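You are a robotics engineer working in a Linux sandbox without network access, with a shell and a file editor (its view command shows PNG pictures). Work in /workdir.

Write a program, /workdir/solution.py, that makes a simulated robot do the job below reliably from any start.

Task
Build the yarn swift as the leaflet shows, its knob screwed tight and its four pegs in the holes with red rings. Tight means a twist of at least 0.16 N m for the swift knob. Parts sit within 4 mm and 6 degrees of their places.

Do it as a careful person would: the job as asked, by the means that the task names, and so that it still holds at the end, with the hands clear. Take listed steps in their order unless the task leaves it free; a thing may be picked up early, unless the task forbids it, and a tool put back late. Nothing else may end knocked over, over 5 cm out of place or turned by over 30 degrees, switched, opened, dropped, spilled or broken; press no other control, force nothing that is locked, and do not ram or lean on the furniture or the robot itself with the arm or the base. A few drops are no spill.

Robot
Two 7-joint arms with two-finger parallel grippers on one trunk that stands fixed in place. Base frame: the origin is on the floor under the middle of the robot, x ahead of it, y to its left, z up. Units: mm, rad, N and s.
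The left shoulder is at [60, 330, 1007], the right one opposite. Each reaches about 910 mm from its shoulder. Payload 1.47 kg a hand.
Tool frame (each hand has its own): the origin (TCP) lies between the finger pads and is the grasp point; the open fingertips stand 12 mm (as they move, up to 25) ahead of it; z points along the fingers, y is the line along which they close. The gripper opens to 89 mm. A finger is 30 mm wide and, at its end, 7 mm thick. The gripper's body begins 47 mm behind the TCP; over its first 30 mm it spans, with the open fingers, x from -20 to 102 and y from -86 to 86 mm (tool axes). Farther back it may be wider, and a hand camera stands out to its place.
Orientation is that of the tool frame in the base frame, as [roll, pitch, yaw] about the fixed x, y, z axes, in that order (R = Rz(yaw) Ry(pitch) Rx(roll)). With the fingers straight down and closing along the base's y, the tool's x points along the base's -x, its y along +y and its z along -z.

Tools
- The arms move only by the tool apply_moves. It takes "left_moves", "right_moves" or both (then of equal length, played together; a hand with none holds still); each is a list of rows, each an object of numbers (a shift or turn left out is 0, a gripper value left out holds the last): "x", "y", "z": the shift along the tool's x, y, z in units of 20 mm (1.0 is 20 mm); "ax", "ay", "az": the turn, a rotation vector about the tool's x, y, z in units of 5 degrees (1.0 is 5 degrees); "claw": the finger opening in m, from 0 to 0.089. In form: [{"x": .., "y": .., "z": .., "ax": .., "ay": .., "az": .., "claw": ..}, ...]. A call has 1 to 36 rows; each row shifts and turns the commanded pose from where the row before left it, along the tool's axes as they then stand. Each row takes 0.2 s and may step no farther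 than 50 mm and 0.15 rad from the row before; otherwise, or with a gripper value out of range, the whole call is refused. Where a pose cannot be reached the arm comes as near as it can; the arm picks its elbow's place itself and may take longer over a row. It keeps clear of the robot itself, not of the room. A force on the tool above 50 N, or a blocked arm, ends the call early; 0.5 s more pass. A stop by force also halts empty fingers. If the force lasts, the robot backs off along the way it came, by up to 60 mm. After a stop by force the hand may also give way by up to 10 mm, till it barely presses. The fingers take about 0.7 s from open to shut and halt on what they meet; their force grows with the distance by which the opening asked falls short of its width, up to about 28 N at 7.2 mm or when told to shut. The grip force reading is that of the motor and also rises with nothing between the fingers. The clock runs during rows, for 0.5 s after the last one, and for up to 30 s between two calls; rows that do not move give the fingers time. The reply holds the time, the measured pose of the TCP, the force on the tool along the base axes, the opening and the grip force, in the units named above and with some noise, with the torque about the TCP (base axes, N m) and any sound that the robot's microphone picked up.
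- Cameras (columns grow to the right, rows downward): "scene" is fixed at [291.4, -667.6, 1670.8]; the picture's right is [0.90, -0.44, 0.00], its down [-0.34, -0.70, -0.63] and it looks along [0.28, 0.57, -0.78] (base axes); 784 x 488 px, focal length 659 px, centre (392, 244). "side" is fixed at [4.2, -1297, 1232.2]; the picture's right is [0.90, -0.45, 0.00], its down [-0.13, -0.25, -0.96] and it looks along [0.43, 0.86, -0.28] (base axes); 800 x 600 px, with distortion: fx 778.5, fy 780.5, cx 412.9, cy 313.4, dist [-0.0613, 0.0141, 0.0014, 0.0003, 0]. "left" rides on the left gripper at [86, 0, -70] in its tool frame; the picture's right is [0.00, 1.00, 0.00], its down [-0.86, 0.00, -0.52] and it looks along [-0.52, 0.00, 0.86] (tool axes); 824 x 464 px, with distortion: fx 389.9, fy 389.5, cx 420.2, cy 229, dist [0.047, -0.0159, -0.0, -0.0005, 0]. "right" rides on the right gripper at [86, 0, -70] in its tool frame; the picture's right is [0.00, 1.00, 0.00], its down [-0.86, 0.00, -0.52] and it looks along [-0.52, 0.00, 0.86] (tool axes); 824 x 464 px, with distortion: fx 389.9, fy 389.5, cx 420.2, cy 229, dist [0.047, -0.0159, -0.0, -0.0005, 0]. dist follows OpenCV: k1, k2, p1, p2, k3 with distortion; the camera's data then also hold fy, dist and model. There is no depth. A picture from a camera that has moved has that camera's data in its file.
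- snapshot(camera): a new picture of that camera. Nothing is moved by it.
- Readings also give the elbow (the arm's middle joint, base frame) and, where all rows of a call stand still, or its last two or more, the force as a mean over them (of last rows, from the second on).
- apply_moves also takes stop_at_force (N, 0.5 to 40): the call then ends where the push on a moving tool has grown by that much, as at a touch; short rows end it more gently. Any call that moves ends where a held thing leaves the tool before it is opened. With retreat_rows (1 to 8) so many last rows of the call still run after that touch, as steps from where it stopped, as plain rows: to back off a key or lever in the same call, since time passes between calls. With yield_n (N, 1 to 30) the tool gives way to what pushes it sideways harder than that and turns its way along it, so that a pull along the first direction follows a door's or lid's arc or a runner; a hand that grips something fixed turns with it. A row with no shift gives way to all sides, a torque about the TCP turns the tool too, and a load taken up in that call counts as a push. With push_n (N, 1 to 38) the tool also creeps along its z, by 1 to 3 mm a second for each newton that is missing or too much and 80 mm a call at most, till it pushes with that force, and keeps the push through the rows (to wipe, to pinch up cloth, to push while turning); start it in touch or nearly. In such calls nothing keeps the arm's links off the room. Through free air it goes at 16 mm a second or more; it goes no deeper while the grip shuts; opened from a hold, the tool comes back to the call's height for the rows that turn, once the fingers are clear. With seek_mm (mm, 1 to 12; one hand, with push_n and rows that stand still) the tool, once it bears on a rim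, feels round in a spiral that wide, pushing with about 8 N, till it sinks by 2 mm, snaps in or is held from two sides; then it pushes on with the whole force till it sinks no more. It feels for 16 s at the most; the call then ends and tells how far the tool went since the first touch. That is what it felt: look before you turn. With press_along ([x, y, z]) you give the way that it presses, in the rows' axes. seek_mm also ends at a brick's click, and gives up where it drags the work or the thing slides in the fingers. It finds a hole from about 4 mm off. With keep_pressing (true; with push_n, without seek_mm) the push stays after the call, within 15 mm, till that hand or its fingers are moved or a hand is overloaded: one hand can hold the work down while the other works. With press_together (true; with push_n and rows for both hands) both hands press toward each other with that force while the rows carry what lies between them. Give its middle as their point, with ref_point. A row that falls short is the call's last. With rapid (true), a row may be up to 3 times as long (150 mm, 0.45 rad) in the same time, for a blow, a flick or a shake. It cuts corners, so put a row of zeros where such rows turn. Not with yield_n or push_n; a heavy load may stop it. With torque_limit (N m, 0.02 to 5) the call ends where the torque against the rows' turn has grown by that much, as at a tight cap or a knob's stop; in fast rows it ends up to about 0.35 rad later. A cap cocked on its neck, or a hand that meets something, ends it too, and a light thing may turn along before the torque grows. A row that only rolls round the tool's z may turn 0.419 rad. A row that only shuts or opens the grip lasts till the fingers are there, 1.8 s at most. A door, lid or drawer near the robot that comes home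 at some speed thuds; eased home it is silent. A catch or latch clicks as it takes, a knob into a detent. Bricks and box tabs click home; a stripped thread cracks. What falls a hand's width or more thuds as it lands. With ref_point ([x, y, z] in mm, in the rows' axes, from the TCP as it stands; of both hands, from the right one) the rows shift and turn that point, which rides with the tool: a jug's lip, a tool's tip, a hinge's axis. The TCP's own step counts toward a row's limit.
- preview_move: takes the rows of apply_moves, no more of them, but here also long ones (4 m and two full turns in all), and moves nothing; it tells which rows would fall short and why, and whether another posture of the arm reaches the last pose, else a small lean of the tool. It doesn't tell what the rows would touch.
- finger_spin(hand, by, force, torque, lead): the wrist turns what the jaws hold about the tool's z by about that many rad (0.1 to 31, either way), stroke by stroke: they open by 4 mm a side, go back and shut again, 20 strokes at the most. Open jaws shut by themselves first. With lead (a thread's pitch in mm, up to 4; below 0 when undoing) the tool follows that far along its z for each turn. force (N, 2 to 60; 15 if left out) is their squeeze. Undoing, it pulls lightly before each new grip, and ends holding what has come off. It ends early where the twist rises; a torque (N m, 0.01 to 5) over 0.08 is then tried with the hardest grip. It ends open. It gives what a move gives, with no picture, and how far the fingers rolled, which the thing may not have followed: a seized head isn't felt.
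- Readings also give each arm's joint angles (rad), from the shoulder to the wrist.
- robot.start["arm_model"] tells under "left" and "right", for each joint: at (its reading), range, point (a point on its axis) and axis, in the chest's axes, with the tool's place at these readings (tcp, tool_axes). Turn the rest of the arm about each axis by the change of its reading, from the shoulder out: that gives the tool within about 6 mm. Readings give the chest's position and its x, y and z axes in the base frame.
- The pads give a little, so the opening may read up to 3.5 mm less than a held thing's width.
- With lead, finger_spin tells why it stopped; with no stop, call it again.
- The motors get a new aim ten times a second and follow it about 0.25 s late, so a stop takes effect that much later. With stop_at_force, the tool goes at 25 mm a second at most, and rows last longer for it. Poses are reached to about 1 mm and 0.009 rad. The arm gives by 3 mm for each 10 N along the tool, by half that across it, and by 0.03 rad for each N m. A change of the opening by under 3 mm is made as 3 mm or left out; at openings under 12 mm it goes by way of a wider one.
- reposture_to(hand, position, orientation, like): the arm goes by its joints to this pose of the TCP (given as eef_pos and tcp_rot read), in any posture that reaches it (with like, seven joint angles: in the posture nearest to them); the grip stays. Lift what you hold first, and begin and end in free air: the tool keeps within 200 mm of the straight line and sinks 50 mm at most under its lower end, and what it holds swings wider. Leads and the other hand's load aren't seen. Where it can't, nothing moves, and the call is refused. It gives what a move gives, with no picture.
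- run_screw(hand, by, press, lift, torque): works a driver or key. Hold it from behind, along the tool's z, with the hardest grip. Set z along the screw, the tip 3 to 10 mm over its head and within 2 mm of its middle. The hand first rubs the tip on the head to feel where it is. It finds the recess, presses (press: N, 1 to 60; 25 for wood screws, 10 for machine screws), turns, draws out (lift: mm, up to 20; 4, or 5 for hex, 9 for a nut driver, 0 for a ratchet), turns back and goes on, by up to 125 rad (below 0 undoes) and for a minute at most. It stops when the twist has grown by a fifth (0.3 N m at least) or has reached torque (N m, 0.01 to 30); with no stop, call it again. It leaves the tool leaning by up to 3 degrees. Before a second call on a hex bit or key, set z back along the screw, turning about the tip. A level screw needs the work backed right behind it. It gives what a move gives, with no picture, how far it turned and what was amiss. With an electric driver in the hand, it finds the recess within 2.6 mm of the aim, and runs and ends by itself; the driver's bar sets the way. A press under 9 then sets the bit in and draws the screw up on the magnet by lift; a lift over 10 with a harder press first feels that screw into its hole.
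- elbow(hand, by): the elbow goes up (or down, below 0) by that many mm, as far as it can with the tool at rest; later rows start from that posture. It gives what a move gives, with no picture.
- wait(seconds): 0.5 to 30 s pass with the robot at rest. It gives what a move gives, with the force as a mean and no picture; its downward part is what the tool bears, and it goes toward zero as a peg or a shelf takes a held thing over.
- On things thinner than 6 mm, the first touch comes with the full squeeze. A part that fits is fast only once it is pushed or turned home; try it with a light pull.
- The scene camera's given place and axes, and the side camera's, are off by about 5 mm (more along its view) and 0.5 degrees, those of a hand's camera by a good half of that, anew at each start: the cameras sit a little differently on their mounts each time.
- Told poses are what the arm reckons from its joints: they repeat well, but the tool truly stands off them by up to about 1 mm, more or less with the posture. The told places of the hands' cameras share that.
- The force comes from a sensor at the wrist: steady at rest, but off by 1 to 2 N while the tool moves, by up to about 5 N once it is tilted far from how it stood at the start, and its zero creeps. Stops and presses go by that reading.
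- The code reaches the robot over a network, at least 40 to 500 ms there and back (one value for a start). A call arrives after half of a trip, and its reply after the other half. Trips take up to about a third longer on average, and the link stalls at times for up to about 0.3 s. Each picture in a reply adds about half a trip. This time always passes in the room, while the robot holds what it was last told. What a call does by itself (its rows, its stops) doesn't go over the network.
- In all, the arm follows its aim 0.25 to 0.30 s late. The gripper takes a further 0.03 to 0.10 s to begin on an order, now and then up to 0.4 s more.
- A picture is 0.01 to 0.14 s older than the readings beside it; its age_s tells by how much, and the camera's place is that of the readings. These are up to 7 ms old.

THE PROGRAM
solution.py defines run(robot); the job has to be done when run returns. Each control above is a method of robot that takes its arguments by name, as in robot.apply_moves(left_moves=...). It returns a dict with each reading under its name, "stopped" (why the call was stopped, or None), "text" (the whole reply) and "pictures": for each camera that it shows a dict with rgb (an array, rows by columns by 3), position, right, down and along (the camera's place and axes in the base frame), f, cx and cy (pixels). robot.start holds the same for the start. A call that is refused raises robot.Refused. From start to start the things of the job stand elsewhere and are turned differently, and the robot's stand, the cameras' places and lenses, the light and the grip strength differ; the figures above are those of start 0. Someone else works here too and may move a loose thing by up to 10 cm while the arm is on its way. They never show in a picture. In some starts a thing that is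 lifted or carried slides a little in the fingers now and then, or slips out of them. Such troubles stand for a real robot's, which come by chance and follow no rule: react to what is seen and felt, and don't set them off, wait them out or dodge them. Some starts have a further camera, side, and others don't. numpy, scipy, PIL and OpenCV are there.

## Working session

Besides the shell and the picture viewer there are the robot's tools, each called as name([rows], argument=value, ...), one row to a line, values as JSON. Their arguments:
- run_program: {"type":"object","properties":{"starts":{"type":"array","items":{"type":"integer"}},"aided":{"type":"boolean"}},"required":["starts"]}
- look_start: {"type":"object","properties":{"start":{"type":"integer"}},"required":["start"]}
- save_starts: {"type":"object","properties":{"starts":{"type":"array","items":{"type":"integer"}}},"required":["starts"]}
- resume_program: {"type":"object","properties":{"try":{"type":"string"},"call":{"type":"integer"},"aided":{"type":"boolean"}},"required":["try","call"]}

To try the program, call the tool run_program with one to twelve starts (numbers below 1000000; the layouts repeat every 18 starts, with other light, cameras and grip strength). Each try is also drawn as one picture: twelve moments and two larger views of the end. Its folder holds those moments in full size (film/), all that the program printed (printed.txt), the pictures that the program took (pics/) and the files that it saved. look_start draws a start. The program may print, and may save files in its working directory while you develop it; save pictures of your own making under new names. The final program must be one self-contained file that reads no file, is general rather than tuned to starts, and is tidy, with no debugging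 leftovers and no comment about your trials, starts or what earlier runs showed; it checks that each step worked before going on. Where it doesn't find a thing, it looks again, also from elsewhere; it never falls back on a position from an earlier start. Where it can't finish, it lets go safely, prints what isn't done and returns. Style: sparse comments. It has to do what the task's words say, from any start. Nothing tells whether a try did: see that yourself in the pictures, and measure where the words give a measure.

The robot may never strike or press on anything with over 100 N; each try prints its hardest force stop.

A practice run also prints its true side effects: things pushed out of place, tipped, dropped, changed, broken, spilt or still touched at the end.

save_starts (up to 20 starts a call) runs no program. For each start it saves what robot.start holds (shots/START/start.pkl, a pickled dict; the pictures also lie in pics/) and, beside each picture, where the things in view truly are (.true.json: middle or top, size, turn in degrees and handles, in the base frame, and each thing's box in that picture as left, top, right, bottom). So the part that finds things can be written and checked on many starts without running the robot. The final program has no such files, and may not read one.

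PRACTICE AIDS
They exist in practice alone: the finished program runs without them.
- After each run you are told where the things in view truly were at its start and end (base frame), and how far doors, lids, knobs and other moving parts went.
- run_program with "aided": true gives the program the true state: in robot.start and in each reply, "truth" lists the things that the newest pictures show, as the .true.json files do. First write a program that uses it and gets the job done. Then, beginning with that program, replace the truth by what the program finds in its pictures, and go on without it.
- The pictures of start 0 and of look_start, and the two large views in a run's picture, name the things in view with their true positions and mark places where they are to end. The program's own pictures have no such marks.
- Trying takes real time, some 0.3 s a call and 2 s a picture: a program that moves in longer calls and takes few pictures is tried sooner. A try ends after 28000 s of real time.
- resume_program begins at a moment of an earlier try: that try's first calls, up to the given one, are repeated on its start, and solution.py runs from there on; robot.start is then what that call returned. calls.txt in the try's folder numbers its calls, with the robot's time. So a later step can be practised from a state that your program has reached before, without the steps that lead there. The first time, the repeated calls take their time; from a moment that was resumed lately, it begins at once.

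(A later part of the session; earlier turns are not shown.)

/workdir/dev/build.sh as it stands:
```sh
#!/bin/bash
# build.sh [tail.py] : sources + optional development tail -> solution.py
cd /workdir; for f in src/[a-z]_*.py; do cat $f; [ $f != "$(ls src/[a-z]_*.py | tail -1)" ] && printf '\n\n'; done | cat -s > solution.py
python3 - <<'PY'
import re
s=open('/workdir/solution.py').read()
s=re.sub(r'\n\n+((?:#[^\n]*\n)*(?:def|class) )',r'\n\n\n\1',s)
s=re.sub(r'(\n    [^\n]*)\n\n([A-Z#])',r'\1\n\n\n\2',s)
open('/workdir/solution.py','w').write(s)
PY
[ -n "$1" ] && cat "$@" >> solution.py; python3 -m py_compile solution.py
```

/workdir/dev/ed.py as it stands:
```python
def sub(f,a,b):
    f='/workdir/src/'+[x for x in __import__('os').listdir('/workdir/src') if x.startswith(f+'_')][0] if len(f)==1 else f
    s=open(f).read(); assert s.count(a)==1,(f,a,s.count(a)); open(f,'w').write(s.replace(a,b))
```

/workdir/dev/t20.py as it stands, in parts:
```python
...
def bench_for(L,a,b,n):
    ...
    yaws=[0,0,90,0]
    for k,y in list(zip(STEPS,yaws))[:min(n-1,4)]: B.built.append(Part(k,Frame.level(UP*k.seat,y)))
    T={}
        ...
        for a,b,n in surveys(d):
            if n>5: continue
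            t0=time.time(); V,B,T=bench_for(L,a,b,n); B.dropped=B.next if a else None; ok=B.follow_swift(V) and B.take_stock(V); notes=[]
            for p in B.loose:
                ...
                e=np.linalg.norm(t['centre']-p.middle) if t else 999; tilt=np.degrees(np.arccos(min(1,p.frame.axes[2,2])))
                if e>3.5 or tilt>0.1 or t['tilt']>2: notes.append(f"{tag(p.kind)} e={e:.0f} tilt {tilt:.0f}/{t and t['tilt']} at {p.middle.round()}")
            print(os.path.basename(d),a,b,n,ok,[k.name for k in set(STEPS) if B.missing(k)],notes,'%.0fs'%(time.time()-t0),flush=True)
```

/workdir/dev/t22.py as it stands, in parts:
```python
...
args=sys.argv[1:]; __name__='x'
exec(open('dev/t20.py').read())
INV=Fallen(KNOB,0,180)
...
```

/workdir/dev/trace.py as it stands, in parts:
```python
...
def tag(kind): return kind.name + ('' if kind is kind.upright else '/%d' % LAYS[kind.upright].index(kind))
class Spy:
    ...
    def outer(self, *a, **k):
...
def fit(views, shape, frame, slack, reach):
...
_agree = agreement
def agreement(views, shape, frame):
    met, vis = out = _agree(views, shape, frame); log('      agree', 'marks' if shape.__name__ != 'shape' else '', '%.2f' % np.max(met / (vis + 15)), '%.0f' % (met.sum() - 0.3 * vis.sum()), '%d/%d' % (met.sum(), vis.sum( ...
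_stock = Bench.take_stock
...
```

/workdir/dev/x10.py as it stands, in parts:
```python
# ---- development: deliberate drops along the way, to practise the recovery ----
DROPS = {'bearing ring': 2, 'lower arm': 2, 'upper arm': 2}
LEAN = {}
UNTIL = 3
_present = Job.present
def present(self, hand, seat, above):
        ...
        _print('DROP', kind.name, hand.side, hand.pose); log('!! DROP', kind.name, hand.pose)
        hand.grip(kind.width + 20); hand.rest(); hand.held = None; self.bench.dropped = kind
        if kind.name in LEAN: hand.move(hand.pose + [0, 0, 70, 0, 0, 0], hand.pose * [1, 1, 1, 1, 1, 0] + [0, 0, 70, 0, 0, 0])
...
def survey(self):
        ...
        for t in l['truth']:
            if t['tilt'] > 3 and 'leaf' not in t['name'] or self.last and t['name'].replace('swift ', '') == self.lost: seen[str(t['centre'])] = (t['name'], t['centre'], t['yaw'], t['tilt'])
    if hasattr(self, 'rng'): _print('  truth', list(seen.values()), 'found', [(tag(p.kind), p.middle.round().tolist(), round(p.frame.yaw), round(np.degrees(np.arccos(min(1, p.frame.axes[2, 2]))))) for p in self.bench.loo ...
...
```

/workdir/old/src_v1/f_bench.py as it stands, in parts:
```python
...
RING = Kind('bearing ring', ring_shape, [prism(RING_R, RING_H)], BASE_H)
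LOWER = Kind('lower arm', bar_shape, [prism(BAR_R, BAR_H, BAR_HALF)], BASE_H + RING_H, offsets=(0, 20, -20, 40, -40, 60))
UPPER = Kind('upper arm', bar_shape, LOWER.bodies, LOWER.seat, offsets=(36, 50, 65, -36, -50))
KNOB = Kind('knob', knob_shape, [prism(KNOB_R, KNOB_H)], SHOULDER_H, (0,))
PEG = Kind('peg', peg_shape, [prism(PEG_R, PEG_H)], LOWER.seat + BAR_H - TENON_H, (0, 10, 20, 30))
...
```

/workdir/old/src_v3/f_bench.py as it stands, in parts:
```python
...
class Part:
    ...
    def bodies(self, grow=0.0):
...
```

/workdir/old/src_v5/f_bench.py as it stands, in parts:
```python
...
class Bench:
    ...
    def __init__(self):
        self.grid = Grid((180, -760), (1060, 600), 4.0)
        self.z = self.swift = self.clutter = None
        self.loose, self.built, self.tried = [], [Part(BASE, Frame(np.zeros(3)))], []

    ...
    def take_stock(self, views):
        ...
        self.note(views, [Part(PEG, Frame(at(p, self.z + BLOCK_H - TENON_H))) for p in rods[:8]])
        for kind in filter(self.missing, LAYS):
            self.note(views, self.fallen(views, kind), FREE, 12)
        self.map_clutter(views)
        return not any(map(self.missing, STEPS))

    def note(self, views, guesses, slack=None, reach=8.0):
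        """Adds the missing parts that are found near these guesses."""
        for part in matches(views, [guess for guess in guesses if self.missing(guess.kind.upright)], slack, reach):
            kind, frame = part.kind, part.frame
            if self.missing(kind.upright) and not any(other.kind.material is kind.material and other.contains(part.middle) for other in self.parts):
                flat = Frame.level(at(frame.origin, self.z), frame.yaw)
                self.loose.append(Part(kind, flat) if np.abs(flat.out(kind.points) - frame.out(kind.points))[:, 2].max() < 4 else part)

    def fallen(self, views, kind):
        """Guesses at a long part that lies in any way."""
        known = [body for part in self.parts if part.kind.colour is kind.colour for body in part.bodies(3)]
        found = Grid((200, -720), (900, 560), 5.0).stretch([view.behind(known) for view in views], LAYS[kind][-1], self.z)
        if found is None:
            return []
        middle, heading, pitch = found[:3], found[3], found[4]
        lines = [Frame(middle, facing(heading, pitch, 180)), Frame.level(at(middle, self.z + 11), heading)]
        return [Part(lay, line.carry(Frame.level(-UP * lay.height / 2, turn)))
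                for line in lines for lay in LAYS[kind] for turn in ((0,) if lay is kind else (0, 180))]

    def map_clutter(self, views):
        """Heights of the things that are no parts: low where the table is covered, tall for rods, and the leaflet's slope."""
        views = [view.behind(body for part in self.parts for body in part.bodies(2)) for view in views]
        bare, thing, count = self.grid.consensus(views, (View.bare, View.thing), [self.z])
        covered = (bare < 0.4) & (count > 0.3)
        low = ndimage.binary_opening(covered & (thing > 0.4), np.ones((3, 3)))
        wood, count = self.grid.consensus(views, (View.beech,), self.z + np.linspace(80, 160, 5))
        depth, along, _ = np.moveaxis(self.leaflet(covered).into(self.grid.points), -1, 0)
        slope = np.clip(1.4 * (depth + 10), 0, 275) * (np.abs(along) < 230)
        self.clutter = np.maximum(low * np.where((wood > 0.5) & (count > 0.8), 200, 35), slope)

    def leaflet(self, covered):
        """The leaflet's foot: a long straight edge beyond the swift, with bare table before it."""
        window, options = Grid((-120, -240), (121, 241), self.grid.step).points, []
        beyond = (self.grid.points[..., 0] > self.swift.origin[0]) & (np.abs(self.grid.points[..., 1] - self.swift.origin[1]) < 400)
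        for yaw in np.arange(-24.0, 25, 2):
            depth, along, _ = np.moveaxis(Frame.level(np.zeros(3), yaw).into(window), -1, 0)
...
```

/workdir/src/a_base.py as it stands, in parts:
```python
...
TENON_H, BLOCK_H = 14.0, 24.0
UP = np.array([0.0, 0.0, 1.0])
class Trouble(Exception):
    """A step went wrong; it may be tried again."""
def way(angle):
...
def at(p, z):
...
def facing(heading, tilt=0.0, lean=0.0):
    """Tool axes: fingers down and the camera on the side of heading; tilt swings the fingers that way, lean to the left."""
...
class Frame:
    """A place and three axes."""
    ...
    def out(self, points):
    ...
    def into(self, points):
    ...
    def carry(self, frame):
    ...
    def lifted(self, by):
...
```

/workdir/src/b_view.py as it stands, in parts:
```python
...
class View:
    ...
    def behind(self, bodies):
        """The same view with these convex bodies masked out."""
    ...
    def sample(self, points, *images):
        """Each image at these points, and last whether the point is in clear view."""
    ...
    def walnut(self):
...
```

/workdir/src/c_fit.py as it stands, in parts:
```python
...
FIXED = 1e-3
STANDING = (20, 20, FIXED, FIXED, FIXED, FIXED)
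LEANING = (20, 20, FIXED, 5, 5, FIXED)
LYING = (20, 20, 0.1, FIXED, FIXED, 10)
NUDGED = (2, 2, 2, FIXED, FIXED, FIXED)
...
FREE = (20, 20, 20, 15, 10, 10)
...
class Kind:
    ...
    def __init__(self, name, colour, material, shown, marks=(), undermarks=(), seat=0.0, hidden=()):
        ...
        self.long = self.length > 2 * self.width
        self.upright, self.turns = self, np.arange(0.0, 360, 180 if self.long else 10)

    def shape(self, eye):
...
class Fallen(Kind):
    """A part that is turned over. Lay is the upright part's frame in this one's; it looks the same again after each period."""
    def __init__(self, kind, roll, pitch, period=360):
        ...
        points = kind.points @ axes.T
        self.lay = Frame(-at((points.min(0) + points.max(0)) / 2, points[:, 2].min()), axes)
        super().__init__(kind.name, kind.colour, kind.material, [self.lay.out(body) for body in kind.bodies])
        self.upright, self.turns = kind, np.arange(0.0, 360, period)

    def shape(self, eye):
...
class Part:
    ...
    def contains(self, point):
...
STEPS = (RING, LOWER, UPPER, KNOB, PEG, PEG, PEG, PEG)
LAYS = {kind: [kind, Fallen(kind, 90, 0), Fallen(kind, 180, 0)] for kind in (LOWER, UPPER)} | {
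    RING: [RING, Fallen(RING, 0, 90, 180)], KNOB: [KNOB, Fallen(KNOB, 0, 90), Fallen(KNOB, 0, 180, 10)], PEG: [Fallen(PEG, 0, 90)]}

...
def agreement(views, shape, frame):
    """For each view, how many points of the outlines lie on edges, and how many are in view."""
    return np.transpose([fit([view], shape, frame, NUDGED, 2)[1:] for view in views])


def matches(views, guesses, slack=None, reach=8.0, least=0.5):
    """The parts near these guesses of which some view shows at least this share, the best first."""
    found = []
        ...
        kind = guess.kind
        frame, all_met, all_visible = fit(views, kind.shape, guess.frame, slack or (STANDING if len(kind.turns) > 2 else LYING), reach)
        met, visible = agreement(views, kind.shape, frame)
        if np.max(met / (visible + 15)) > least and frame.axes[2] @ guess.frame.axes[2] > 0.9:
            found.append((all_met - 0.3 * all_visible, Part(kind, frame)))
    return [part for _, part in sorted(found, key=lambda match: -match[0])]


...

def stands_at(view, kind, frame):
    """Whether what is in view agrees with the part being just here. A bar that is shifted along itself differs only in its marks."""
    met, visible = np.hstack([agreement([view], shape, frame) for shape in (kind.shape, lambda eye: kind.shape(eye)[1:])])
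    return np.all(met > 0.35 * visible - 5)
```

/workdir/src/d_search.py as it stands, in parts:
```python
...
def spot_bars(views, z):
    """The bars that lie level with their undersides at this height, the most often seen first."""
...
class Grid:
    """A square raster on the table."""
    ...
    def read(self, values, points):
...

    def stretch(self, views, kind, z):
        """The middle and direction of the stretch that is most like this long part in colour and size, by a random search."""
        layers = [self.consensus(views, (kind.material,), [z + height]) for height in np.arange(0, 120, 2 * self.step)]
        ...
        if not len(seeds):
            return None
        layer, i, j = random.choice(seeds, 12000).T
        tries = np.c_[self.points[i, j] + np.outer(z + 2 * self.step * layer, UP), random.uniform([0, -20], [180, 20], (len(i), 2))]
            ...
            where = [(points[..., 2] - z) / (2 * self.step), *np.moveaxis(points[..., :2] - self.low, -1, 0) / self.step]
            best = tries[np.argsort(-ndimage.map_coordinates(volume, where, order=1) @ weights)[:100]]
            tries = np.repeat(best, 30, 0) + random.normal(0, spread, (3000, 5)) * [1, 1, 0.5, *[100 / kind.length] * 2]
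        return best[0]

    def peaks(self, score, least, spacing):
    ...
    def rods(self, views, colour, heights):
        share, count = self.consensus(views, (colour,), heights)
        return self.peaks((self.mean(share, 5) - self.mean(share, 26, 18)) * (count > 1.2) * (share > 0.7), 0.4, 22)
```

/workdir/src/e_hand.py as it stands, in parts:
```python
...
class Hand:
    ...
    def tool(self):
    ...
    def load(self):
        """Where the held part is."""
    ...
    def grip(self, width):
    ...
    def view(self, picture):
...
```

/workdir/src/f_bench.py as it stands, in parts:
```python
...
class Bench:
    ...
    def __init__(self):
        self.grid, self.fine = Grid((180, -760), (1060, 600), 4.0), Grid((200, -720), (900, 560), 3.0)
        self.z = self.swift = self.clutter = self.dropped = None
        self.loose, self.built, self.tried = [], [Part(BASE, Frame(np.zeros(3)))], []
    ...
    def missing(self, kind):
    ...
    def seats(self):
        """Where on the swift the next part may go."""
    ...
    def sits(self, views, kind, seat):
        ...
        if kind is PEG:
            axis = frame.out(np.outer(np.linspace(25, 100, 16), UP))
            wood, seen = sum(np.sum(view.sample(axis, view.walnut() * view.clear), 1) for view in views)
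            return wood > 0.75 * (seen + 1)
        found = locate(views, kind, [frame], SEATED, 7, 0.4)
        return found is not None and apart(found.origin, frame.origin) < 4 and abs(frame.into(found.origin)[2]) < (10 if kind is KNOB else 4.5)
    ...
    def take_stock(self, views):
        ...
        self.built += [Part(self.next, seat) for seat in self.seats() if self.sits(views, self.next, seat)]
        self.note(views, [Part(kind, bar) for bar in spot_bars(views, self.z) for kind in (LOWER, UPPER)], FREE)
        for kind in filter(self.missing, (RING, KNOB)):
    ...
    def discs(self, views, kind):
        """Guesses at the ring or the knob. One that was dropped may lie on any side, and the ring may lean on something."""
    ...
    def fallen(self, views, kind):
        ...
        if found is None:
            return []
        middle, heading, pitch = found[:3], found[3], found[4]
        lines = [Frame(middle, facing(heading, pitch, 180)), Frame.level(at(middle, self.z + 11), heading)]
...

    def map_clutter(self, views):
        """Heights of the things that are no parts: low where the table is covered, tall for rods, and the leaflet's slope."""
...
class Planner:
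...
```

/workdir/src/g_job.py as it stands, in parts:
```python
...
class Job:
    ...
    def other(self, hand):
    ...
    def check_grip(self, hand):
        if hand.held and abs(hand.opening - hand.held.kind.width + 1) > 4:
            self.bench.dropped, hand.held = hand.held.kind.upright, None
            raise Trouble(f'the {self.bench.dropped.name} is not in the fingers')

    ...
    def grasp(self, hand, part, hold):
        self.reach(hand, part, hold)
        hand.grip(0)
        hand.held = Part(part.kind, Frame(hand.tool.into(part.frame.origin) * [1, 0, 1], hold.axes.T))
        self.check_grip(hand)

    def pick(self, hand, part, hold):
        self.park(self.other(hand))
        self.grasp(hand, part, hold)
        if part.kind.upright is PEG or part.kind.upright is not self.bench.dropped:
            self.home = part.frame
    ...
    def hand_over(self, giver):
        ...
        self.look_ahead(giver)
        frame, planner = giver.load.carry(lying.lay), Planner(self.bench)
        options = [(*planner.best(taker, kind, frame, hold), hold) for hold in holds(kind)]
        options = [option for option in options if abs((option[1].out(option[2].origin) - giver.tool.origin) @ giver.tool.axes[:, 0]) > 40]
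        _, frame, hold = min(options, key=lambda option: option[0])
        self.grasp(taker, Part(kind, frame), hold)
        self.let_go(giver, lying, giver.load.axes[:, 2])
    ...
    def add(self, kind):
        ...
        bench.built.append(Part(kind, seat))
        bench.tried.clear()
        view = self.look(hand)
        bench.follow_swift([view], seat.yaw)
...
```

```bash
cd /workdir; python3 - <<'E'
exec(open('dev/ed.py').read())
s=open('src/f_bench.py').read()
a=s.index("        self.note(views, [Part(kind, bar) for bar in spot_bars"); b=s.index("    def map_clutter")
s=s[:a]+'''        for kind in filter(self.missing, LAYS):
            self.note(views, matches(views, self.upright(views, kind), overall=0.7))
        for kind in filter(self.missing, LAYS):
            self.note(views, matches(views, self.tumbled(views, kind), None if kind is KNOB else FREE, 10, overall=0.3))
        self.map_clutter(views)
        return not any(map(self.missing, STEPS))

    def note(self, views, found):
        """Adds the missing parts among these matches."""
        for part in found:
            kind, frame = part.kind, part.frame
            if self.missing(kind.upright) and not any(other.kind.material is kind.material and other.contains(part.middle) for other in self.parts):
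                level = Frame.level(at(part.middle, frame.origin[2] if kind is PEG else self.z), frame.yaw)
                self.loose.append(Part(kind, level) if np.abs(level.out(kind.points) - frame.out(kind.points)).max() < 4 else part)

    def upright(self, views, kind):
        """Guesses at parts of this kind that stand the right way up."""
        if kind.long:
            return [Part(either, bar) for bar in spot_bars(views, self.z) for either in filter(self.missing, (LOWER, UPPER))]
        if kind is PEG:
            rods = self.fine.rods(views, PEG.material, self.z + np.linspace(45, 105, 4))
            return [Part(PEG, Frame(at(p, self.z + BLOCK_H - TENON_H))) for p in rods[:8]]
        return [Part(kind, Frame(at(p, self.z))) for p in self.fine.discs(views, kind.material, kind.width / 2, self.z + 10)[:4]]

    def tumbled(self, views, kind):
        """Guesses at a part that leans or lies in any way."""
        known = [body for part in self.parts if part.kind.colour is kind.colour for body in part.bodies(3)]
        views = [view.behind(known) for view in views]
        guesses = self.upright(views, kind)
        middles = [guess.middle for guess in guesses]
        if kind in (RING, KNOB):
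            guesses += [Part(lay, Frame.level(at(p, self.z), turn))
                        for p in middles for lay in LAYS[kind][1:] for turn in range(0, 360 // len(lay.turns), 45)]
        if kind is RING:
            middles = [at(p, z) for z in self.z + np.array([22, 40, 75]) for p in self.fine.discs(views, kind.material, kind.width / 2, z)[:5]]
        if kind in (RING, PEG):
            guesses += [Part(kind, Frame(p, facing(turn, 22, 180)).lifted(-kind.height / 2)) for p in middles for turn in range(0, 360, 60)]
        found = LAYS[kind][-1].long and Grid((200, -720), (900, 560), 5.0).stretch(views, LAYS[kind][-1], self.z)
        if found:
            middle, heading, pitch = found
            lines = [Frame(middle, facing(heading, pitch, 180 + roll)) for roll in (0, -30, 30)] + [Frame.level(at(middle, self.z + 11), heading)]
            guesses += [Part(lay, line.carry(Frame.level(-UP * lay.height / 2, turn)))
                        for line in lines for lay in LAYS[kind] for turn in ((0,) if lay is kind else (0, 180))]
        return guesses

'''+s[b:]
open('src/f_bench.py','w').write(s)
sub('f',"self.clutter = self.dropped = None","self.clutter = None")
sub('d',"        return best[0]\n","        return best[0, :3], *best[0, 3:]\n")
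sub('d',"The middle and direction of the stretch","The middle, heading and pitch of the stretch")
sub('d'," * (count > 1.2) * (share > 0.7)"," * (count > 1.2)")
sub('c',"LEANING = (20, 20, FIXED, 5, 5, FIXED)\n","")
sub('c',"RING: [RING, Fallen(RING, 0, 90, 180)], KNOB","RING: [RING, Fallen(RING, 0, 60), Fallen(RING, 0, 90, 180)], KNOB")
sub('c','''def matches(views, guesses, slack=None, reach=8.0, least=0.5):
    """The parts near these guesses of which some view shows at least this share, the best first."""''','''def matches(views, guesses, slack=None, reach=8.0, least=0.5, overall=0.0):
    """The parts near these guesses, the best first. Some view must show the least share of the outlines, and all together the overall share."""''')
sub('c',"""        frame, all_met, all_visible = fit(views, kind.shape, guess.frame, slack or (STANDING if len(kind.turns) > 2 else LYING), reach)
        met, visible = agreement(views, kind.shape, frame)
        if np.max(met / (visible + 15)) > least and frame.axes[2] @ guess.frame.axes[2] > 0.9:
            found.append((all_met - 0.3 * all_visible, Part(kind, frame)))
""","""        frame, met, visible = fit(views, kind.shape, guess.frame, slack or (STANDING if len(kind.turns) > 2 else LYING), reach)
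        if met >= overall * visible and frame.axes[2] @ guess.frame.axes[2] > 0.9:
            if any(shown > least * (count + 15) for shown, count in agreement(views, kind.shape, frame)):
                found.append((met - 0.3 * visible, Part(kind, frame)))
""")
sub('c',"    return np.transpose([fit([view], shape, frame, NUDGED, 2)[1:] for view in views])","    return [fit([view], shape, frame, NUDGED, 2)[1:] for view in views]")
sub('c',"""    met, visible = np.hstack([agreement([view], shape, frame) for shape in (kind.shape, lambda eye: kind.shape(eye)[1:])])
    return np.all(met > 0.35 * visible - 5)""","""    shapes = (kind.shape, lambda eye: kind.shape(eye)[1:])
    return all(met > 0.35 * visible - 5 for shape in shapes for met, visible in agreement([view], shape, frame))""")
sub('g',"""        if hand.held and abs(hand.opening - hand.held.kind.width + 1) > 4:
            self.bench.dropped, hand.held = hand.held.kind.upright, None
            raise Trouble(f'the {self.bench.dropped.name} is not in the fingers')""","""        if hand.held and hand.opening < 5:
            name, hand.held = hand.held.kind.name, None
            raise Trouble(f'the {name} has slipped out of the fingers')""")
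sub('g',"""        hand.grip(0)
        hand.held = Part(part.kind, Frame(hand.tool.into(part.frame.origin) * [1, 0, 1], hold.axes.T))
        self.check_grip(hand)
""","""        hand.grip(0)
        if abs(hand.opening - part.kind.width + 1) > 4:
            self.let_go(hand, part.kind, part.frame.axes[:, 2])
            raise Trouble(f'the fingers do not close squarely on the {part.kind.name}')
        hand.held = Part(part.kind, Frame(hand.tool.into(part.frame.origin) * [1, 0, 1], hold.axes.T))
""")
sub('g',"if part.kind.upright is PEG or part.kind.upright is not self.bench.dropped:","if part.kind.upright is PEG or not self.home:")
sub('g',"        bench.tried.clear()\n","        bench.tried, self.home = [], None\n")
sub('g',"""        _, frame, hold = min(options, key=lambda option: option[0])
""","""        seats = [self.bench.swift.carry(seat) for seat in self.bench.seats()]
        _, frame, hold = min(options, key=lambda option: option[0] + min(planner.best(taker, kind, seat, option[2])[0] for seat in seats))
""")
sub('g',"frame, planner = giver.load.carry(lying.lay), Planner(self.bench)","frame, planner = giver.load.carry(lying.lay), Planner(self.bench, *self.bench.built[:4])")
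sub('dev/x10.py',"; self.bench.dropped = kind","")
sub('dev/t20.py'," B.dropped=B.next if a else None;","")
sub('dev/trace.py',"met, vis = out = _agree(views, shape, frame);","out = _agree(views, shape, frame); met, vis = np.transpose(out);")
sub('dev/t20.py',"""                if e>3.5 or tilt>0.1 or t['tilt']>2: notes.append(f"{tag(p.kind)} e={e:.0f} tilt {tilt:.0f}/{t and t['tilt']} at {p.middle.round()}")""",
"""                if e>3.5 or tilt>0.1 or t['tilt']>2 or p.kind is not p.kind.upright:
                    _,m,v=fit(V,p.kind.shape,p.frame,FREE,2); up=p.frame.axes@(p.kind.lay.axes[:,2] if p.kind is not p.kind.upright else UP)
                    notes.append(f"{tag(p.kind)} e={e:.0f} tilt {np.degrees(np.arccos(np.clip(up[2],-1,1))):.0f}/{t and t['tilt']} {m}/{v}"+(f" FALSE {p.middle.round()}" if e>8 else ''))""")
sub('dev/t20.py',"            if n>5: continue\n","            if (a and b-a>6) or b-a>12: continue\n")
sub('dev/t20.py',"if n>5" if False else "    for k,y in list(zip(STEPS,yaws))[:min(n-1,4)]","    if n>2 and L[a]['swift']: B.swift=Frame.level(*L[a]['swift'])\n    if n>2:\n        t=[t for l in L[a:b] for t in l['truth'] if t['name']=='lower swift arm']\n        if t: B.swift=Frame.level(B.swift.origin,t[0]['yaw'])\n    for k,y in list(zip(STEPS,yaws))[:min(n-1,4)]")
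E
python3 dev/t20.py 041 040_start14 > /tmp/o1.txt 2>&1 & python3 dev/t20.py 036 038_start7 038_start6 040_start10 040_start11 > /tmp/o2.txt 2>&1; wait; cat /tmp/o1.txt /tmp/o2.txt
```

```text
041_start10 0 12 1 True [] [] 5s
041_start10 14 20 1 True [] [] 3s
041_start10 22 28 1 True [] ['bearing ring e=2 tilt 15/16 740/794'] 8s
041_start10 30 36 1 True [] ['bearing ring e=1 tilt 16/164 636/692'] 8s
041_start10 42 48 2 True [] ['lower arm/1 e=1 tilt 40/38 1052/1160', 'peg/0 e=258 tilt 159/0 83/203 FALSE [800. -53. 795.]'] 8s
041_start10 50 56 2 False ['peg'] ['lower arm e=2 tilt 9/8 1231/1257'] 8s
041_start10 58 64 2 True [] ['lower arm e=1 tilt 9/8 1238/1261', 'peg/0 e=262 tilt 160/0 119/199 FALSE [797. -46. 785.]'] 8s
041_start10 66 72 2 True [] ['lower arm e=1 tilt 18/16 1221/1262', 'peg/0 e=232 tilt 157/0 110/197 FALSE [792. -78. 793.]'] 8s
041_start10 78 84 3 True [] ['upper arm/1 e=27 tilt 88/92 446/713 FALSE [ 623. -254.  768.]', 'peg e=2 tilt 15/17 211/304', 'peg e=135 tilt 8/0 119/276 FALSE [ 764. -181.  767.]'] 6s
041_start10 89 95 3 True [] ['upper arm/1 e=1 tilt 90/90 567/600', 'peg e=1 tilt 17/17 283/315', 'peg e=139 tilt 13/0 110/255 FALSE [ 767. -176.  787.]'] 6s
041_start10 100 106 3 True [] ['upper arm e=1 tilt 8/7 1010/1100', 'peg/0 e=1 tilt 17/17 282/310', 'peg e=138 tilt 12/0 114/256 FALSE [ 766. -176.  787.]'] 8s
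041_start10 120 126 3 True [] ['peg/0 e=0 tilt 15/15 284/311', 'peg e=138 tilt 12/0 115/256 FALSE [ 766. -176.  787.]'] 4s
041_start11 0 12 1 True [] [] 4s
041_start11 14 20 1 True [] ['bearing ring/1 e=1 tilt 55/123 529/549'] 10s
041_start11 22 28 1 True [] ['bearing ring/1 e=1 tilt 55/123 511/540'] 8s
041_start11 29 35 1 True [] ['bearing ring/1 e=1 tilt 55/123 514/538'] 10s
041_start11 36 42 1 True [] ['bearing ring/1 e=1 tilt 55/123 540/550'] 9s
041_start11 43 49 1 True [] ['bearing ring/1 e=1 tilt 55/123 526/540'] 8s
041_start13 0 12 1 True [] [] 4s
041_start13 14 20 1 True [] ['bearing ring e=2 tilt 0/180 500/597'] 3s
041_start13 22 28 1 True [] ['bearing ring e=2 tilt 0/180 516/608'] 3s
041_start13 34 40 2 True [] [] 3s
041_start13 42 48 3 True [] [] 2s
041_start13 50 56 3 True [] ['upper arm/2 e=1 tilt 145/146 725/784', 'peg e=2 tilt 24/24 271/331'] 8s
041_start13 81 87 8 True [] ['peg e=2 tilt 24/24 318/331'] 4s
041_start13 88 94 8 True [] ['peg e=2 tilt 24/24 312/327'] 4s
041_start13 95 101 8 True [] ['peg e=2 tilt 23/24 300/331'] 4s
041_start13 102 108 8 True [] ['peg e=1 tilt 23/24 312/329'] 4s
041_start13 110 116 8 True [] ['peg e=2 tilt 23/24 318/331'] 4s
041_start15 0 12 1 True [] [] 8s
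041_start15 14 20 1 True [] [] 4s
041_start15 22 28 1 True [] ['bearing ring e=2 tilt 0/180 396/456'] 4s
041_start15 34 40 2 True [] ['lower arm/2 e=2 tilt 180/180 545/741'] 7s
041_start15 49 55 3 True [] ['upper arm/2 e=1 tilt 172/171 579/625'] 4s
041_start15 82 88 9 True [] [] 1s
040_start14 0 12 1 True [] [] 5s
040_start14 14 20 1 True [] ['bearing ring e=1 tilt 0/180 465/600'] 5s
040_start14 22 28 1 True [] ['peg/0 e=1 tilt 1/0 305/416'] 5s
040_start14 34 40 2 True [] ['lower arm/1 e=2 tilt 107/104 669/793', 'peg/0 e=1 tilt 0/0 285/412'] 7s
040_start14 45 51 2 True [] ['lower arm e=1 tilt 6/6 694/893', 'peg/0 e=1 tilt 1/0 297/417'] 8s
040_start14 57 63 3 True [] ['upper arm/2 e=1 tilt 166/165 563/769', 'peg/0 e=2 tilt 0/0 216/296', 'peg e=1 tilt 10/10 204/386'] 8s
040_start14 68 74 3 True [] ['upper arm/1 e=1 tilt 107/100 439/756', 'knob/1 e=473 tilt 90/0 103/183 FALSE [ 668. -506.  736.]', 'peg e=1 tilt 10/11 267/389'] 9s
036_start0 0 12 1 True [] [] 4s
036_start0 18 24 2 True [] [] 3s
036_start0 38 44 5 True [] ['peg/0 e=1 tilt 0/0 355/451'] 6s
036_start0 50 56 6 True [] ['peg/0 e=2 tilt 90/89 671/744'] 4s
036_start0 57 63 6 True [] ['peg/0 e=2 tilt 90/89 656/743'] 5s
036_start0 64 70 6 True [] ['peg/0 e=2 tilt 89/89 673/746'] 5s
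036_start0 79 85 7 True [] ['peg/0 e=4 tilt 88/89 239/253', 'peg e=130 tilt 6/89 126/279 FALSE [ 741. -133.  783.]'] 3s
036_start0 86 92 7 True [] ['peg/0 e=3 tilt 88/89 238/256', 'peg e=128 tilt 6/89 126/285 FALSE [ 742. -134.  777.]'] 4s
036_start0 93 99 7 True [] ['peg/0 e=3 tilt 87/89 238/262', 'peg e=41 tilt 39/89 121/232 FALSE [810. -29. 762.]'] 3s
036_start0 99 105 7 True [] ['peg/0 e=2 tilt 90/89 235/258', 'peg e=123 tilt 5/89 127/288 FALSE [ 743. -133.  768.]'] 3s
036_start0 105 111 7 True [] ['peg/0 e=2 tilt 87/89 238/259', 'peg e=97 tilt 7/89 152/411 FALSE [ 578. -121.  782.]'] 3s
036_start1 0 12 1 True [] [] 4s
036_start1 22 28 3 True [] [] 2s
036_start1 39 45 6 True [] [] 1s
036_start1 47 53 6 True [] ['peg/0 e=2 tilt 89/89 595/707'] 4s
036_start1 57 63 6 True [] ['peg/0 e=2 tilt 89/89 617/703'] 4s
036_start1 64 70 6 True [] ['peg/0 e=2 tilt 90/89 619/709'] 5s
036_start1 71 77 6 True [] ['peg/0 e=2 tilt 90/89 618/704'] 4s
036_start2 0 12 1 True [] [] 4s
036_start2 14 20 1 True [] [] 3s
036_start2 30 36 3 True [] [] 2s
036_start2 46 52 5 True [] ['peg/0 e=1 tilt 0/0 319/375'] 5s
036_start2 58 64 6 True [] ['peg e=84 tilt 0/0 98/313 FALSE [ 692. -138.  767.]'] 4s
036_start2 73 79 8 True [] ['peg/0 e=1 tilt 87/89 269/426'] 4s
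036_start2 80 86 8 True [] ['peg/0 e=1 tilt 87/89 267/425'] 3s
036_start2 87 93 8 True [] ['peg/0 e=1 tilt 90/89 274/429'] 4s
036_start2 94 100 8 True [] ['peg/0 e=1 tilt 86/89 268/432'] 4s
036_start3 0 12 1 True [] [] 12s
036_start3 30 36 5 True [] [] 5s
036_start3 42 48 5 True [] ['peg/0 e=2 tilt 87/89 350/570', 'peg e=150 tilt 24/0 114/279 FALSE [450. -87. 787.]'] 4s
036_start3 52 58 5 True [] ['peg/0 e=2 tilt 90/89 385/589', 'peg e=119 tilt 20/89 122/296 FALSE [684. -32. 800.]'] 5s
036_start3 59 65 5 True [] ['peg/0 e=2 tilt 90/89 379/571', 'peg e=107 tilt 19/89 122/342 FALSE [683. -26. 783.]'] 5s
036_start3 69 75 5 True [] ['peg/0 e=2 tilt 88/89 432/600', 'peg e=106 tilt 0/89 142/389 FALSE [529.  54. 784.]'] 5s
036_start3 85 91 6 True [] ['peg e=1 tilt 11/10 377/511', 'peg e=171 tilt 0/0 130/308 FALSE [543.  58. 781.]', 'peg e=188 tilt 19/10 123/302 FALSE [683. -33. 795.]'] 4s
036_start4 0 12 1 True [] [] 5s
036_start4 30 36 5 True [] [] 1s
036_start4 42 48 6 True [] [] 1s
036_start4 60 66 9 True [] [] 1s
036_start5 0 12 1 True [] [] 5s
036_start5 14 20 1 True [] [] 3s
036_start5 38 44 6 True [] [] 1s
036_start5 46 52 6 True [] [] 4s
036_start5 64 70 8 True [] ['peg/0 e=3 tilt 102/102 371/542'] 3s
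036_start5 71 77 8 True [] ['peg/0 e=3 tilt 102/102 364/543'] 3s
036_start5 78 84 8 True [] ['peg/0 e=3 tilt 101/102 362/541'] 4s
036_start5 85 91 8 True [] ['peg/0 e=5 tilt 102/102 355/538'] 4s
036_start5 92 98 8 True [] ['peg/0 e=5 tilt 101/102 353/543'] 3s
038_start7 0 12 1 True [] [] 4s
038_start7 14 20 1 True [] [] 2s
038_start7 22 28 1 True [] [] 2s
038_start7 30 36 1 True [] [] 2s
038_start7 50 56 4 True [] ['knob/2 e=2 tilt 180/180 372/416'] 4s
038_start7 58 64 4 True [] ['knob/2 e=2 tilt 180/180 285/396'] 3s
038_start7 65 71 4 True [] ['knob/2 e=2 tilt 180/180 279/400'] 3s
038_start7 73 79 4 True [] ['knob/2 e=2 tilt 180/180 382/465'] 4s
038_start6 0 12 1 True [] [] 5s
038_start6 14 20 2 True [] [] 3s
038_start6 30 36 4 False ['knob'] [] 3s
038_start6 48 54 4 False ['knob'] [] 3s
038_start6 66 72 4 False ['knob'] [] 3s
038_start6 84 90 4 False ['knob'] [] 3s
040_start10 0 12 1 True [] [] 4s
040_start10 14 20 1 True [] ['bearing ring e=2 tilt 38/39 730/822'] 8s
040_start10 22 28 1 True [] ['bearing ring e=2 tilt 38/39 709/814'] 9s
040_start10 29 35 1 True [] ['bearing ring e=2 tilt 38/39 727/817'] 9s
040_start10 37 43 1 True [] ['bearing ring e=2 tilt 30/31 392/456'] 5s
040_start11 0 12 1 True [] [] 5s
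040_start11 14 20 1 True [] ['bearing ring/2 e=2 tilt 90/90 336/361'] 9s
040_start11 32 38 1 True [] ['bearing ring/2 e=2 tilt 90/90 335/356'] 7s
040_start11 50 56 1 True [] ['bearing ring/2 e=2 tilt 89/90 335/356'] 9s
040_start11 68 74 1 True [] ['bearing ring/2 e=2 tilt 90/90 330/357'] 9s
```

```bash
cd /workdir; python3 - <<'E'
exec(open('dev/ed.py').read())
s=open('src/f_bench.py').read()
a=s.index("        for kind in filter(self.missing, LAYS):\n            self.note(views, matches(views, self.upright"); b=s.index("    def map_clutter")
s=s[:a]+'''        for kind in filter(self.missing, LAYS):
            self.note(matches(views, self.upright(views, kind), overall=0.62))
        for kind, guess in ((RING, self.tipped), (KNOB, self.tipped), (PEG, self.tipped), (LOWER, self.lying), (UPPER, self.lying), (PEG, self.lying)):
            if self.missing(kind):
                alike = [body for part in self.parts if part.kind.colour is kind.colour for body in part.bodies(2)]
                rest = [view.behind(alike) for view in views]
                self.note(matches(rest, guess(rest, kind), None if kind is KNOB else FREE, 10, overall=0.45))
        self.map_clutter(views)
        return not any(map(self.missing, STEPS))

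    def note(self, found):
        """Adds the missing parts among these matches."""
        for part in found:
            kind, frame = part.kind, part.frame
            if self.missing(kind.upright) and not any(other.kind.material is kind.material and other.contains(part.middle) for other in self.parts):
                level = Frame.level(at(part.middle, frame.origin[2] if kind is PEG else self.z), frame.yaw)
                self.loose.append(Part(kind, level) if np.abs(level.out(kind.points) - frame.out(kind.points)).max() < 4 else part)

    def upright(self, views, kind):
        """Guesses at parts of this kind that stand the right way up."""
        if kind.long:
            return [Part(either, bar) for bar in spot_bars(views, self.z) for either in filter(self.missing, (LOWER, UPPER))]
        if kind is PEG:
            rods = self.fine.rods(views, PEG.material, self.z + np.linspace(45, 105, 4))
            return [Part(PEG, Frame(at(p, self.z + BLOCK_H - TENON_H))) for p in rods[:8]]
        return [Part(kind, Frame(at(p, self.z))) for p in self.fine.discs(views, kind.material, kind.width / 2, self.z + 10)[:4]]

    def tipped(self, views, kind):
        """Guesses at a round part that leans or is turned over."""
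        guesses = self.upright(views, kind)
        middles = [guess.middle for guess in guesses]
        guesses += [Part(lay, Frame.level(at(p, self.z), turn))
                    for p in middles for lay in LAYS[kind][1:] for turn in range(0, 360 // len(lay.turns), 45)]
        if kind is RING:
            middles = [at(p, z) for z in self.z + np.array([22, 40, 75]) for p in self.fine.discs(views, kind.material, kind.width / 2, z)[:5]]
        turns = () if kind is KNOB else range(0, 360, 60)
        return guesses + [Part(kind, Frame(p, facing(turn, 22, 180)).lifted(-kind.height / 2)) for p in middles for turn in turns]

    def lying(self, views, kind):
        """Guesses at a long part that lies in any way."""
        guesses = []
        for middle, heading, pitch in self.coarse.stretches(views, LAYS[kind][-1], self.z):
            lines = [Frame(middle, facing(heading, pitch, 180 + roll)) for roll in (0, -30, 30)]
            lines += [Frame(lines[0].out([shift, 0, 0]), lines[0].axes) for shift in (-22, 22)] + [Frame.level(at(middle, self.z + 11), heading)]
            guesses += [Part(lay, line.carry(Frame.level(-UP * lay.height / 2, turn)))
                        for line in lines for lay in LAYS[kind] for turn in ((0,) if lay is kind else (0, 180))]
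        return guesses + (self.upright(views, kind) if kind.long else [])

'''+s[b:]
open('src/f_bench.py','w').write(s)
sub('f',"self.grid, self.fine = Grid((180, -760), (1060, 600), 4.0), Grid((200, -720), (900, 560), 3.0)","self.grid = Grid((180, -760), (1060, 600), 4.0)\n        self.fine, self.coarse = (Grid((200, -720), (900, 560), step) for step in (3.0, 5.0))")
sub('d',"        return best[0, :3], *best[0, 3:]\n","        return [(best[0, :3], *best[0, 3:])]\n")
sub('d',"def stretch(self","def stretches(self")
sub('d',"            return None\n        layer","            return []\n        layer")
sub('d',"            best = tries[np.argsort","            best = tries[np.argsort") 
sub('d',"* [1, 1, 0.5, *[100 / kind.length] * 2]\n","* [1, 1, 0.5, *[100 / kind.length] * 2]\n            tries[:, 4] = tries[:, 4].clip(-40, 40)\n")
E
python3 dev/t20.py 041_start10 040_start14 036_start5 > /tmp/o1.txt 2>&1 & python3 dev/t20.py 036_start[0-3] > /tmp/o2.txt 2>&1; wait; cat /tmp/o1.txt /tmp/o2.txt | grep -v 'True \[\] \[\]'
```

```text
041_start10 22 28 1 True [] ['bearing ring e=2 tilt 15/16 740/794'] 8s
041_start10 30 36 1 True [] ['bearing ring e=1 tilt 16/164 636/692'] 7s
041_start10 42 48 2 False ['peg'] ['lower arm/1 e=1 tilt 40/38 1052/1160'] 7s
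041_start10 50 56 2 True [] ['lower arm e=2 tilt 9/8 1231/1257', 'peg/0 e=175 tilt 145/0 96/192 FALSE [ 735. -426.  729.]'] 8s
041_start10 58 64 2 False ['peg'] ['lower arm e=1 tilt 9/8 1237/1261'] 7s
041_start10 66 72 2 False ['peg'] ['lower arm e=1 tilt 18/16 1221/1262'] 8s
041_start10 78 84 3 False ['peg'] ['peg e=2 tilt 15/17 211/304', 'upper arm/1 e=2 tilt 92/92 780/898'] 7s
041_start10 89 95 3 False ['peg'] ['peg e=1 tilt 17/17 283/315', 'upper arm/1 e=1 tilt 90/90 567/600'] 6s
041_start10 100 106 3 True [] ['peg e=1 tilt 17/17 282/308', 'upper arm e=1 tilt 8/7 1010/1100', 'peg/0 e=257 tilt 142/17 103/214 FALSE [ 370. -201.  751.]'] 8s
041_start10 120 126 3 False ['peg'] ['peg e=1 tilt 15/15 285/309'] 4s
040_start14 14 20 1 True [] ['bearing ring e=1 tilt 0/180 465/600'] 2s
040_start14 34 40 2 True [] ['lower arm/1 e=2 tilt 107/104 669/793'] 5s
040_start14 45 51 2 True [] ['lower arm e=1 tilt 6/6 694/893'] 5s
040_start14 57 63 3 True [] ['peg e=1 tilt 10/10 204/386', 'upper arm/2 e=1 tilt 166/165 563/769'] 7s
040_start14 68 74 3 True [] ['knob/1 e=473 tilt 90/0 103/183 FALSE [ 668. -506.  736.]', 'peg e=1 tilt 10/11 267/389', 'upper arm/1 e=1 tilt 107/100 440/756'] 8s
036_start5 64 70 8 True [] ['peg e=51 tilt 11/102 113/420 FALSE [583.  23. 786.]'] 2s
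036_start5 71 77 8 True [] ['peg/0 e=3 tilt 102/102 362/538'] 3s
036_start5 78 84 8 True [] ['peg/0 e=3 tilt 101/102 366/546'] 3s
036_start5 85 91 8 True [] ['peg/0 e=6 tilt 102/102 343/535'] 3s
036_start5 92 98 8 True [] ['peg/0 e=5 tilt 101/102 348/545'] 3s
036_start0 50 56 6 True [] ['peg/0 e=2 tilt 90/89 670/742'] 4s
036_start0 57 63 6 True [] ['peg/0 e=2 tilt 90/89 657/747'] 4s
036_start0 64 70 6 True [] ['peg/0 e=2 tilt 90/89 671/747'] 4s
036_start0 79 85 7 False ['peg'] ['peg/0 e=4 tilt 88/89 240/256'] 3s
036_start0 86 92 7 False ['peg'] ['peg/0 e=3 tilt 88/89 238/254'] 3s
036_start0 93 99 7 False ['peg'] ['peg/0 e=2 tilt 90/89 238/261'] 3s
036_start0 99 105 7 False ['peg'] ['peg/0 e=2 tilt 90/89 234/260'] 3s
036_start0 105 111 7 False ['peg'] ['peg/0 e=2 tilt 87/89 234/259'] 3s
036_start1 47 53 6 True [] ['peg/0 e=2 tilt 89/89 598/705'] 4s
036_start1 57 63 6 True [] ['peg/0 e=2 tilt 89/89 611/702'] 4s
036_start1 64 70 6 True [] ['peg/0 e=2 tilt 89/89 621/711'] 5s
036_start1 71 77 6 True [] ['peg/0 e=2 tilt 90/89 615/704'] 4s
036_start2 58 64 6 True [] ['peg e=51 tilt 0/0 124/325 FALSE [ 674. -104.  788.]'] 3s
036_start2 73 79 8 True [] ['peg/0 e=2 tilt 90/89 271/430'] 4s
036_start2 80 86 8 True [] ['peg/0 e=1 tilt 87/89 272/430'] 3s
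036_start2 87 93 8 True [] ['peg/0 e=1 tilt 87/89 270/429'] 4s
036_start2 94 100 8 True [] ['peg/0 e=1 tilt 86/89 270/430'] 4s
036_start3 42 48 5 False ['peg'] ['peg/0 e=2 tilt 88/89 343/563'] 5s
036_start3 52 58 5 True [] ['peg e=32 tilt 13/0 163/414 FALSE [ 598. -165.  796.]', 'peg/0 e=2 tilt 90/89 392/586'] 5s
036_start3 59 65 5 True [] ['peg e=32 tilt 13/0 157/413 FALSE [ 598. -165.  796.]', 'peg/0 e=2 tilt 90/89 385/571'] 5s
036_start3 69 75 5 False ['peg'] ['peg/0 e=2 tilt 90/89 434/597'] 4s
036_start3 85 91 6 False ['peg'] ['peg e=1 tilt 11/10 379/511', 'peg e=171 tilt 0/0 133/309 FALSE [543.  58. 780.]'] 4s
```

```bash
cd /workdir; python3 - <<'E'
exec(open('dev/ed.py').read())
sub('f',"""            axis = frame.out(np.outer(np.linspace(25, 100, 16), UP))
            wood, seen = sum(np.sum(view.sample(axis, view.walnut() * view.clear), 1) for view in views)
            return wood > 0.75 * (seen + 1)
""","""            return peg_shows(views, Part(PEG, frame))
""")
sub('c','''def stands_at(view, kind, frame):''','''def peg_shows(views, peg):
    """Whether the views show walnut along most of this peg's length."""
    axis = peg.frame.carry(peg.kind.lay).out(np.outer(np.linspace(25, 100, 16), UP))
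    wood, seen = sum(np.sum(view.sample(axis, view.walnut() * view.clear), 1) for view in views)
    return wood > 0.7 * (seen + 1)


def stands_at(view, kind, frame):''')
sub('c',"self.upright, self.turns = self, np.arange(0.0, 360, 180 if self.long else 10)","self.upright, self.lay, self.turns = self, Frame(np.zeros(3)), np.arange(0.0, 360, 180 if self.long else 10)")
sub('c',"""        self.lay = Frame(-at((points.min(0) + points.max(0)) / 2, points[:, 2].min()), axes)
        super().__init__(kind.name, kind.colour, kind.material, [self.lay.out(body) for body in kind.bodies])
        self.upright, self.turns = kind, np.arange(0.0, 360, period)""","""        lay = Frame(-at((points.min(0) + points.max(0)) / 2, points[:, 2].min()), axes)
        super().__init__(kind.name, kind.colour, kind.material, [lay.out(body) for body in kind.bodies])
        self.upright, self.lay, self.turns = kind, lay, np.arange(0.0, 360, period)""")
sub('f',"self.note(matches(views, self.upright(views, kind), overall=0.62))","self.note(views, matches(views, self.upright(views, kind), overall=0.62))")
sub('f',"self.note(matches(rest,","self.note(views, matches(rest,")
sub('f','''    def note(self, found):
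        """Adds the missing parts among these matches."""
        for part in found:
            kind, frame = part.kind, part.frame
            if self.missing(kind.upright) and not any(other.kind.material is kind.material and other.contains(part.middle) for other in self.parts):
''','''    def note(self, views, found):
        """Adds the missing parts among these matches."""
        for part in found:
            kind, frame = part.kind, part.frame
            known = any(other.kind.material is kind.material and other.contains(part.middle) for other in self.parts)
            if self.missing(kind.upright) and not known and (kind.upright is not PEG or peg_shows(views, part)):
''')
sub('dev/t20.py',"""+(f" FALSE""","""+(' w%.2f'%share(V,p) if p.kind.upright is PEG else '')+(f" FALSE""")
sub('dev/t20.py',"KEY={","""def share(views,peg):
    axis = peg.frame.carry(peg.kind.lay).out(np.outer(np.linspace(25, 100, 16), UP))
    wood, seen = sum(np.sum(view.sample(axis, view.walnut() * view.clear), 1) for view in views); return wood/(seen+1)
KEY={""")
E
python3 dev/t20.py 041_start10 040_start14 036_start5 > /tmp/o1.txt 2>&1 & python3 dev/t20.py 036_start[0-3] > /tmp/o2.txt 2>&1; wait; cat /tmp/o1.txt /tmp/o2.txt | grep -v 'True \[\] \[\]' | grep peg
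```

```text
041_start10 42 48 2 False ['peg'] ['lower arm/1 e=1 tilt 40/38 1052/1160'] 6s
041_start10 50 56 2 False ['peg'] ['lower arm e=2 tilt 9/8 1231/1257'] 7s
041_start10 58 64 2 False ['peg'] ['lower arm e=1 tilt 9/8 1237/1261'] 8s
041_start10 66 72 2 False ['peg'] ['lower arm e=1 tilt 18/16 1221/1262'] 8s
041_start10 78 84 3 False ['peg'] ['peg e=2 tilt 15/17 211/304 w0.93', 'upper arm/1 e=2 tilt 92/92 780/898'] 7s
041_start10 89 95 3 False ['peg'] ['peg e=1 tilt 17/17 283/315 w0.98', 'upper arm/1 e=1 tilt 90/90 567/600'] 7s
041_start10 100 106 3 False ['peg'] ['peg e=1 tilt 17/17 282/308 w0.98', 'upper arm e=1 tilt 8/7 1010/1100'] 9s
041_start10 120 126 3 False ['peg'] ['peg e=1 tilt 15/15 285/309 w0.98'] 5s
040_start14 57 63 3 True [] ['peg e=1 tilt 10/10 204/386 w0.92', 'upper arm/2 e=1 tilt 166/165 563/769'] 7s
040_start14 68 74 3 True [] ['knob/1 e=473 tilt 90/0 103/183 FALSE [ 668. -506.  736.]', 'peg e=1 tilt 10/11 267/389 w0.92', 'upper arm/1 e=1 tilt 107/100 440/756'] 8s
036_start5 64 70 8 True [] ['peg e=51 tilt 11/102 113/420 w0.82 FALSE [583.  23. 786.]'] 2s
036_start5 71 77 8 True [] ['peg/0 e=3 tilt 102/102 362/538 w0.93'] 5s
036_start5 78 84 8 True [] ['peg/0 e=3 tilt 101/102 366/546 w0.90'] 4s
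036_start5 85 91 8 True [] ['peg/0 e=6 tilt 102/102 343/535 w0.93'] 4s
036_start5 92 98 8 True [] ['peg/0 e=5 tilt 101/102 348/545 w0.91'] 4s
036_start0 50 56 6 True [] ['peg/0 e=2 tilt 90/89 670/742 w0.99'] 4s
036_start0 57 63 6 True [] ['peg/0 e=2 tilt 90/89 657/747 w0.99'] 4s
036_start0 64 70 6 True [] ['peg/0 e=2 tilt 90/89 671/747 w0.99'] 4s
036_start0 79 85 7 False ['peg'] ['peg/0 e=4 tilt 88/89 240/256 w0.97'] 3s
036_start0 86 92 7 False ['peg'] ['peg/0 e=3 tilt 88/89 238/254 w0.97'] 3s
036_start0 93 99 7 False ['peg'] ['peg/0 e=2 tilt 90/89 238/261 w0.97'] 3s
036_start0 99 105 7 False ['peg'] ['peg/0 e=2 tilt 90/89 234/260 w0.97'] 3s
036_start0 105 111 7 False ['peg'] ['peg/0 e=2 tilt 87/89 234/259 w0.97'] 3s
036_start1 47 53 6 True [] ['peg/0 e=2 tilt 89/89 598/705 w0.99'] 4s
036_start1 57 63 6 True [] ['peg/0 e=2 tilt 89/89 611/702 w0.99'] 5s
036_start1 64 70 6 True [] ['peg/0 e=2 tilt 89/89 621/711 w0.99'] 4s
036_start1 71 77 6 True [] ['peg/0 e=2 tilt 90/89 615/704 w0.99'] 4s
036_start2 58 64 6 False ['peg'] [] 4s
036_start2 73 79 8 True [] ['peg/0 e=1 tilt 87/89 274/430 w0.70'] 4s
036_start2 80 86 8 True [] ['peg/0 e=1 tilt 87/89 272/430 w0.70'] 4s
036_start2 87 93 8 True [] ['peg/0 e=1 tilt 87/89 270/429 w0.70'] 4s
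036_start2 94 100 8 True [] ['peg/0 e=4 tilt 85/89 242/443 w0.79'] 5s
036_start3 42 48 5 True [] ['peg e=10 tilt 8/0 144/312 w0.90 FALSE [518.  82. 832.]'] 3s
036_start3 52 58 5 False ['peg'] ['peg/0 e=2 tilt 89/89 388/586 w0.82'] 5s
036_start3 59 65 5 False ['peg'] ['peg/0 e=2 tilt 90/89 384/573 w0.82'] 5s
036_start3 69 75 5 False ['peg'] ['peg/0 e=2 tilt 90/89 434/597 w0.84'] 5s
036_start3 85 91 6 False ['peg'] ['peg e=1 tilt 11/10 379/511 w0.93'] 4s
```

```bash
cd /workdir; python3 - <<'E'
exec(open('dev/ed.py').read())
sub('dev/x10.py',"DROPS = {'bearing ring': 2, 'lower arm': 2, 'upper arm': 2}","DROPS = {'bearing ring': 2, 'knob': 2}")
sub('dev/x10.py',"UNTIL = 3","UNTIL = 4")
sub('dev/x10.py',"            if t['tilt'] > 3 and 'leaf' not in t['name'] or","            if t['tilt'] > 3 and 'leaf' not in t['name'] and (t['name'] != 'bearing ring' or len(self.bench.built) < 2) or")
E
dev/build.sh dev/trace.py dev/x10.py
```

```text
(no output)
```

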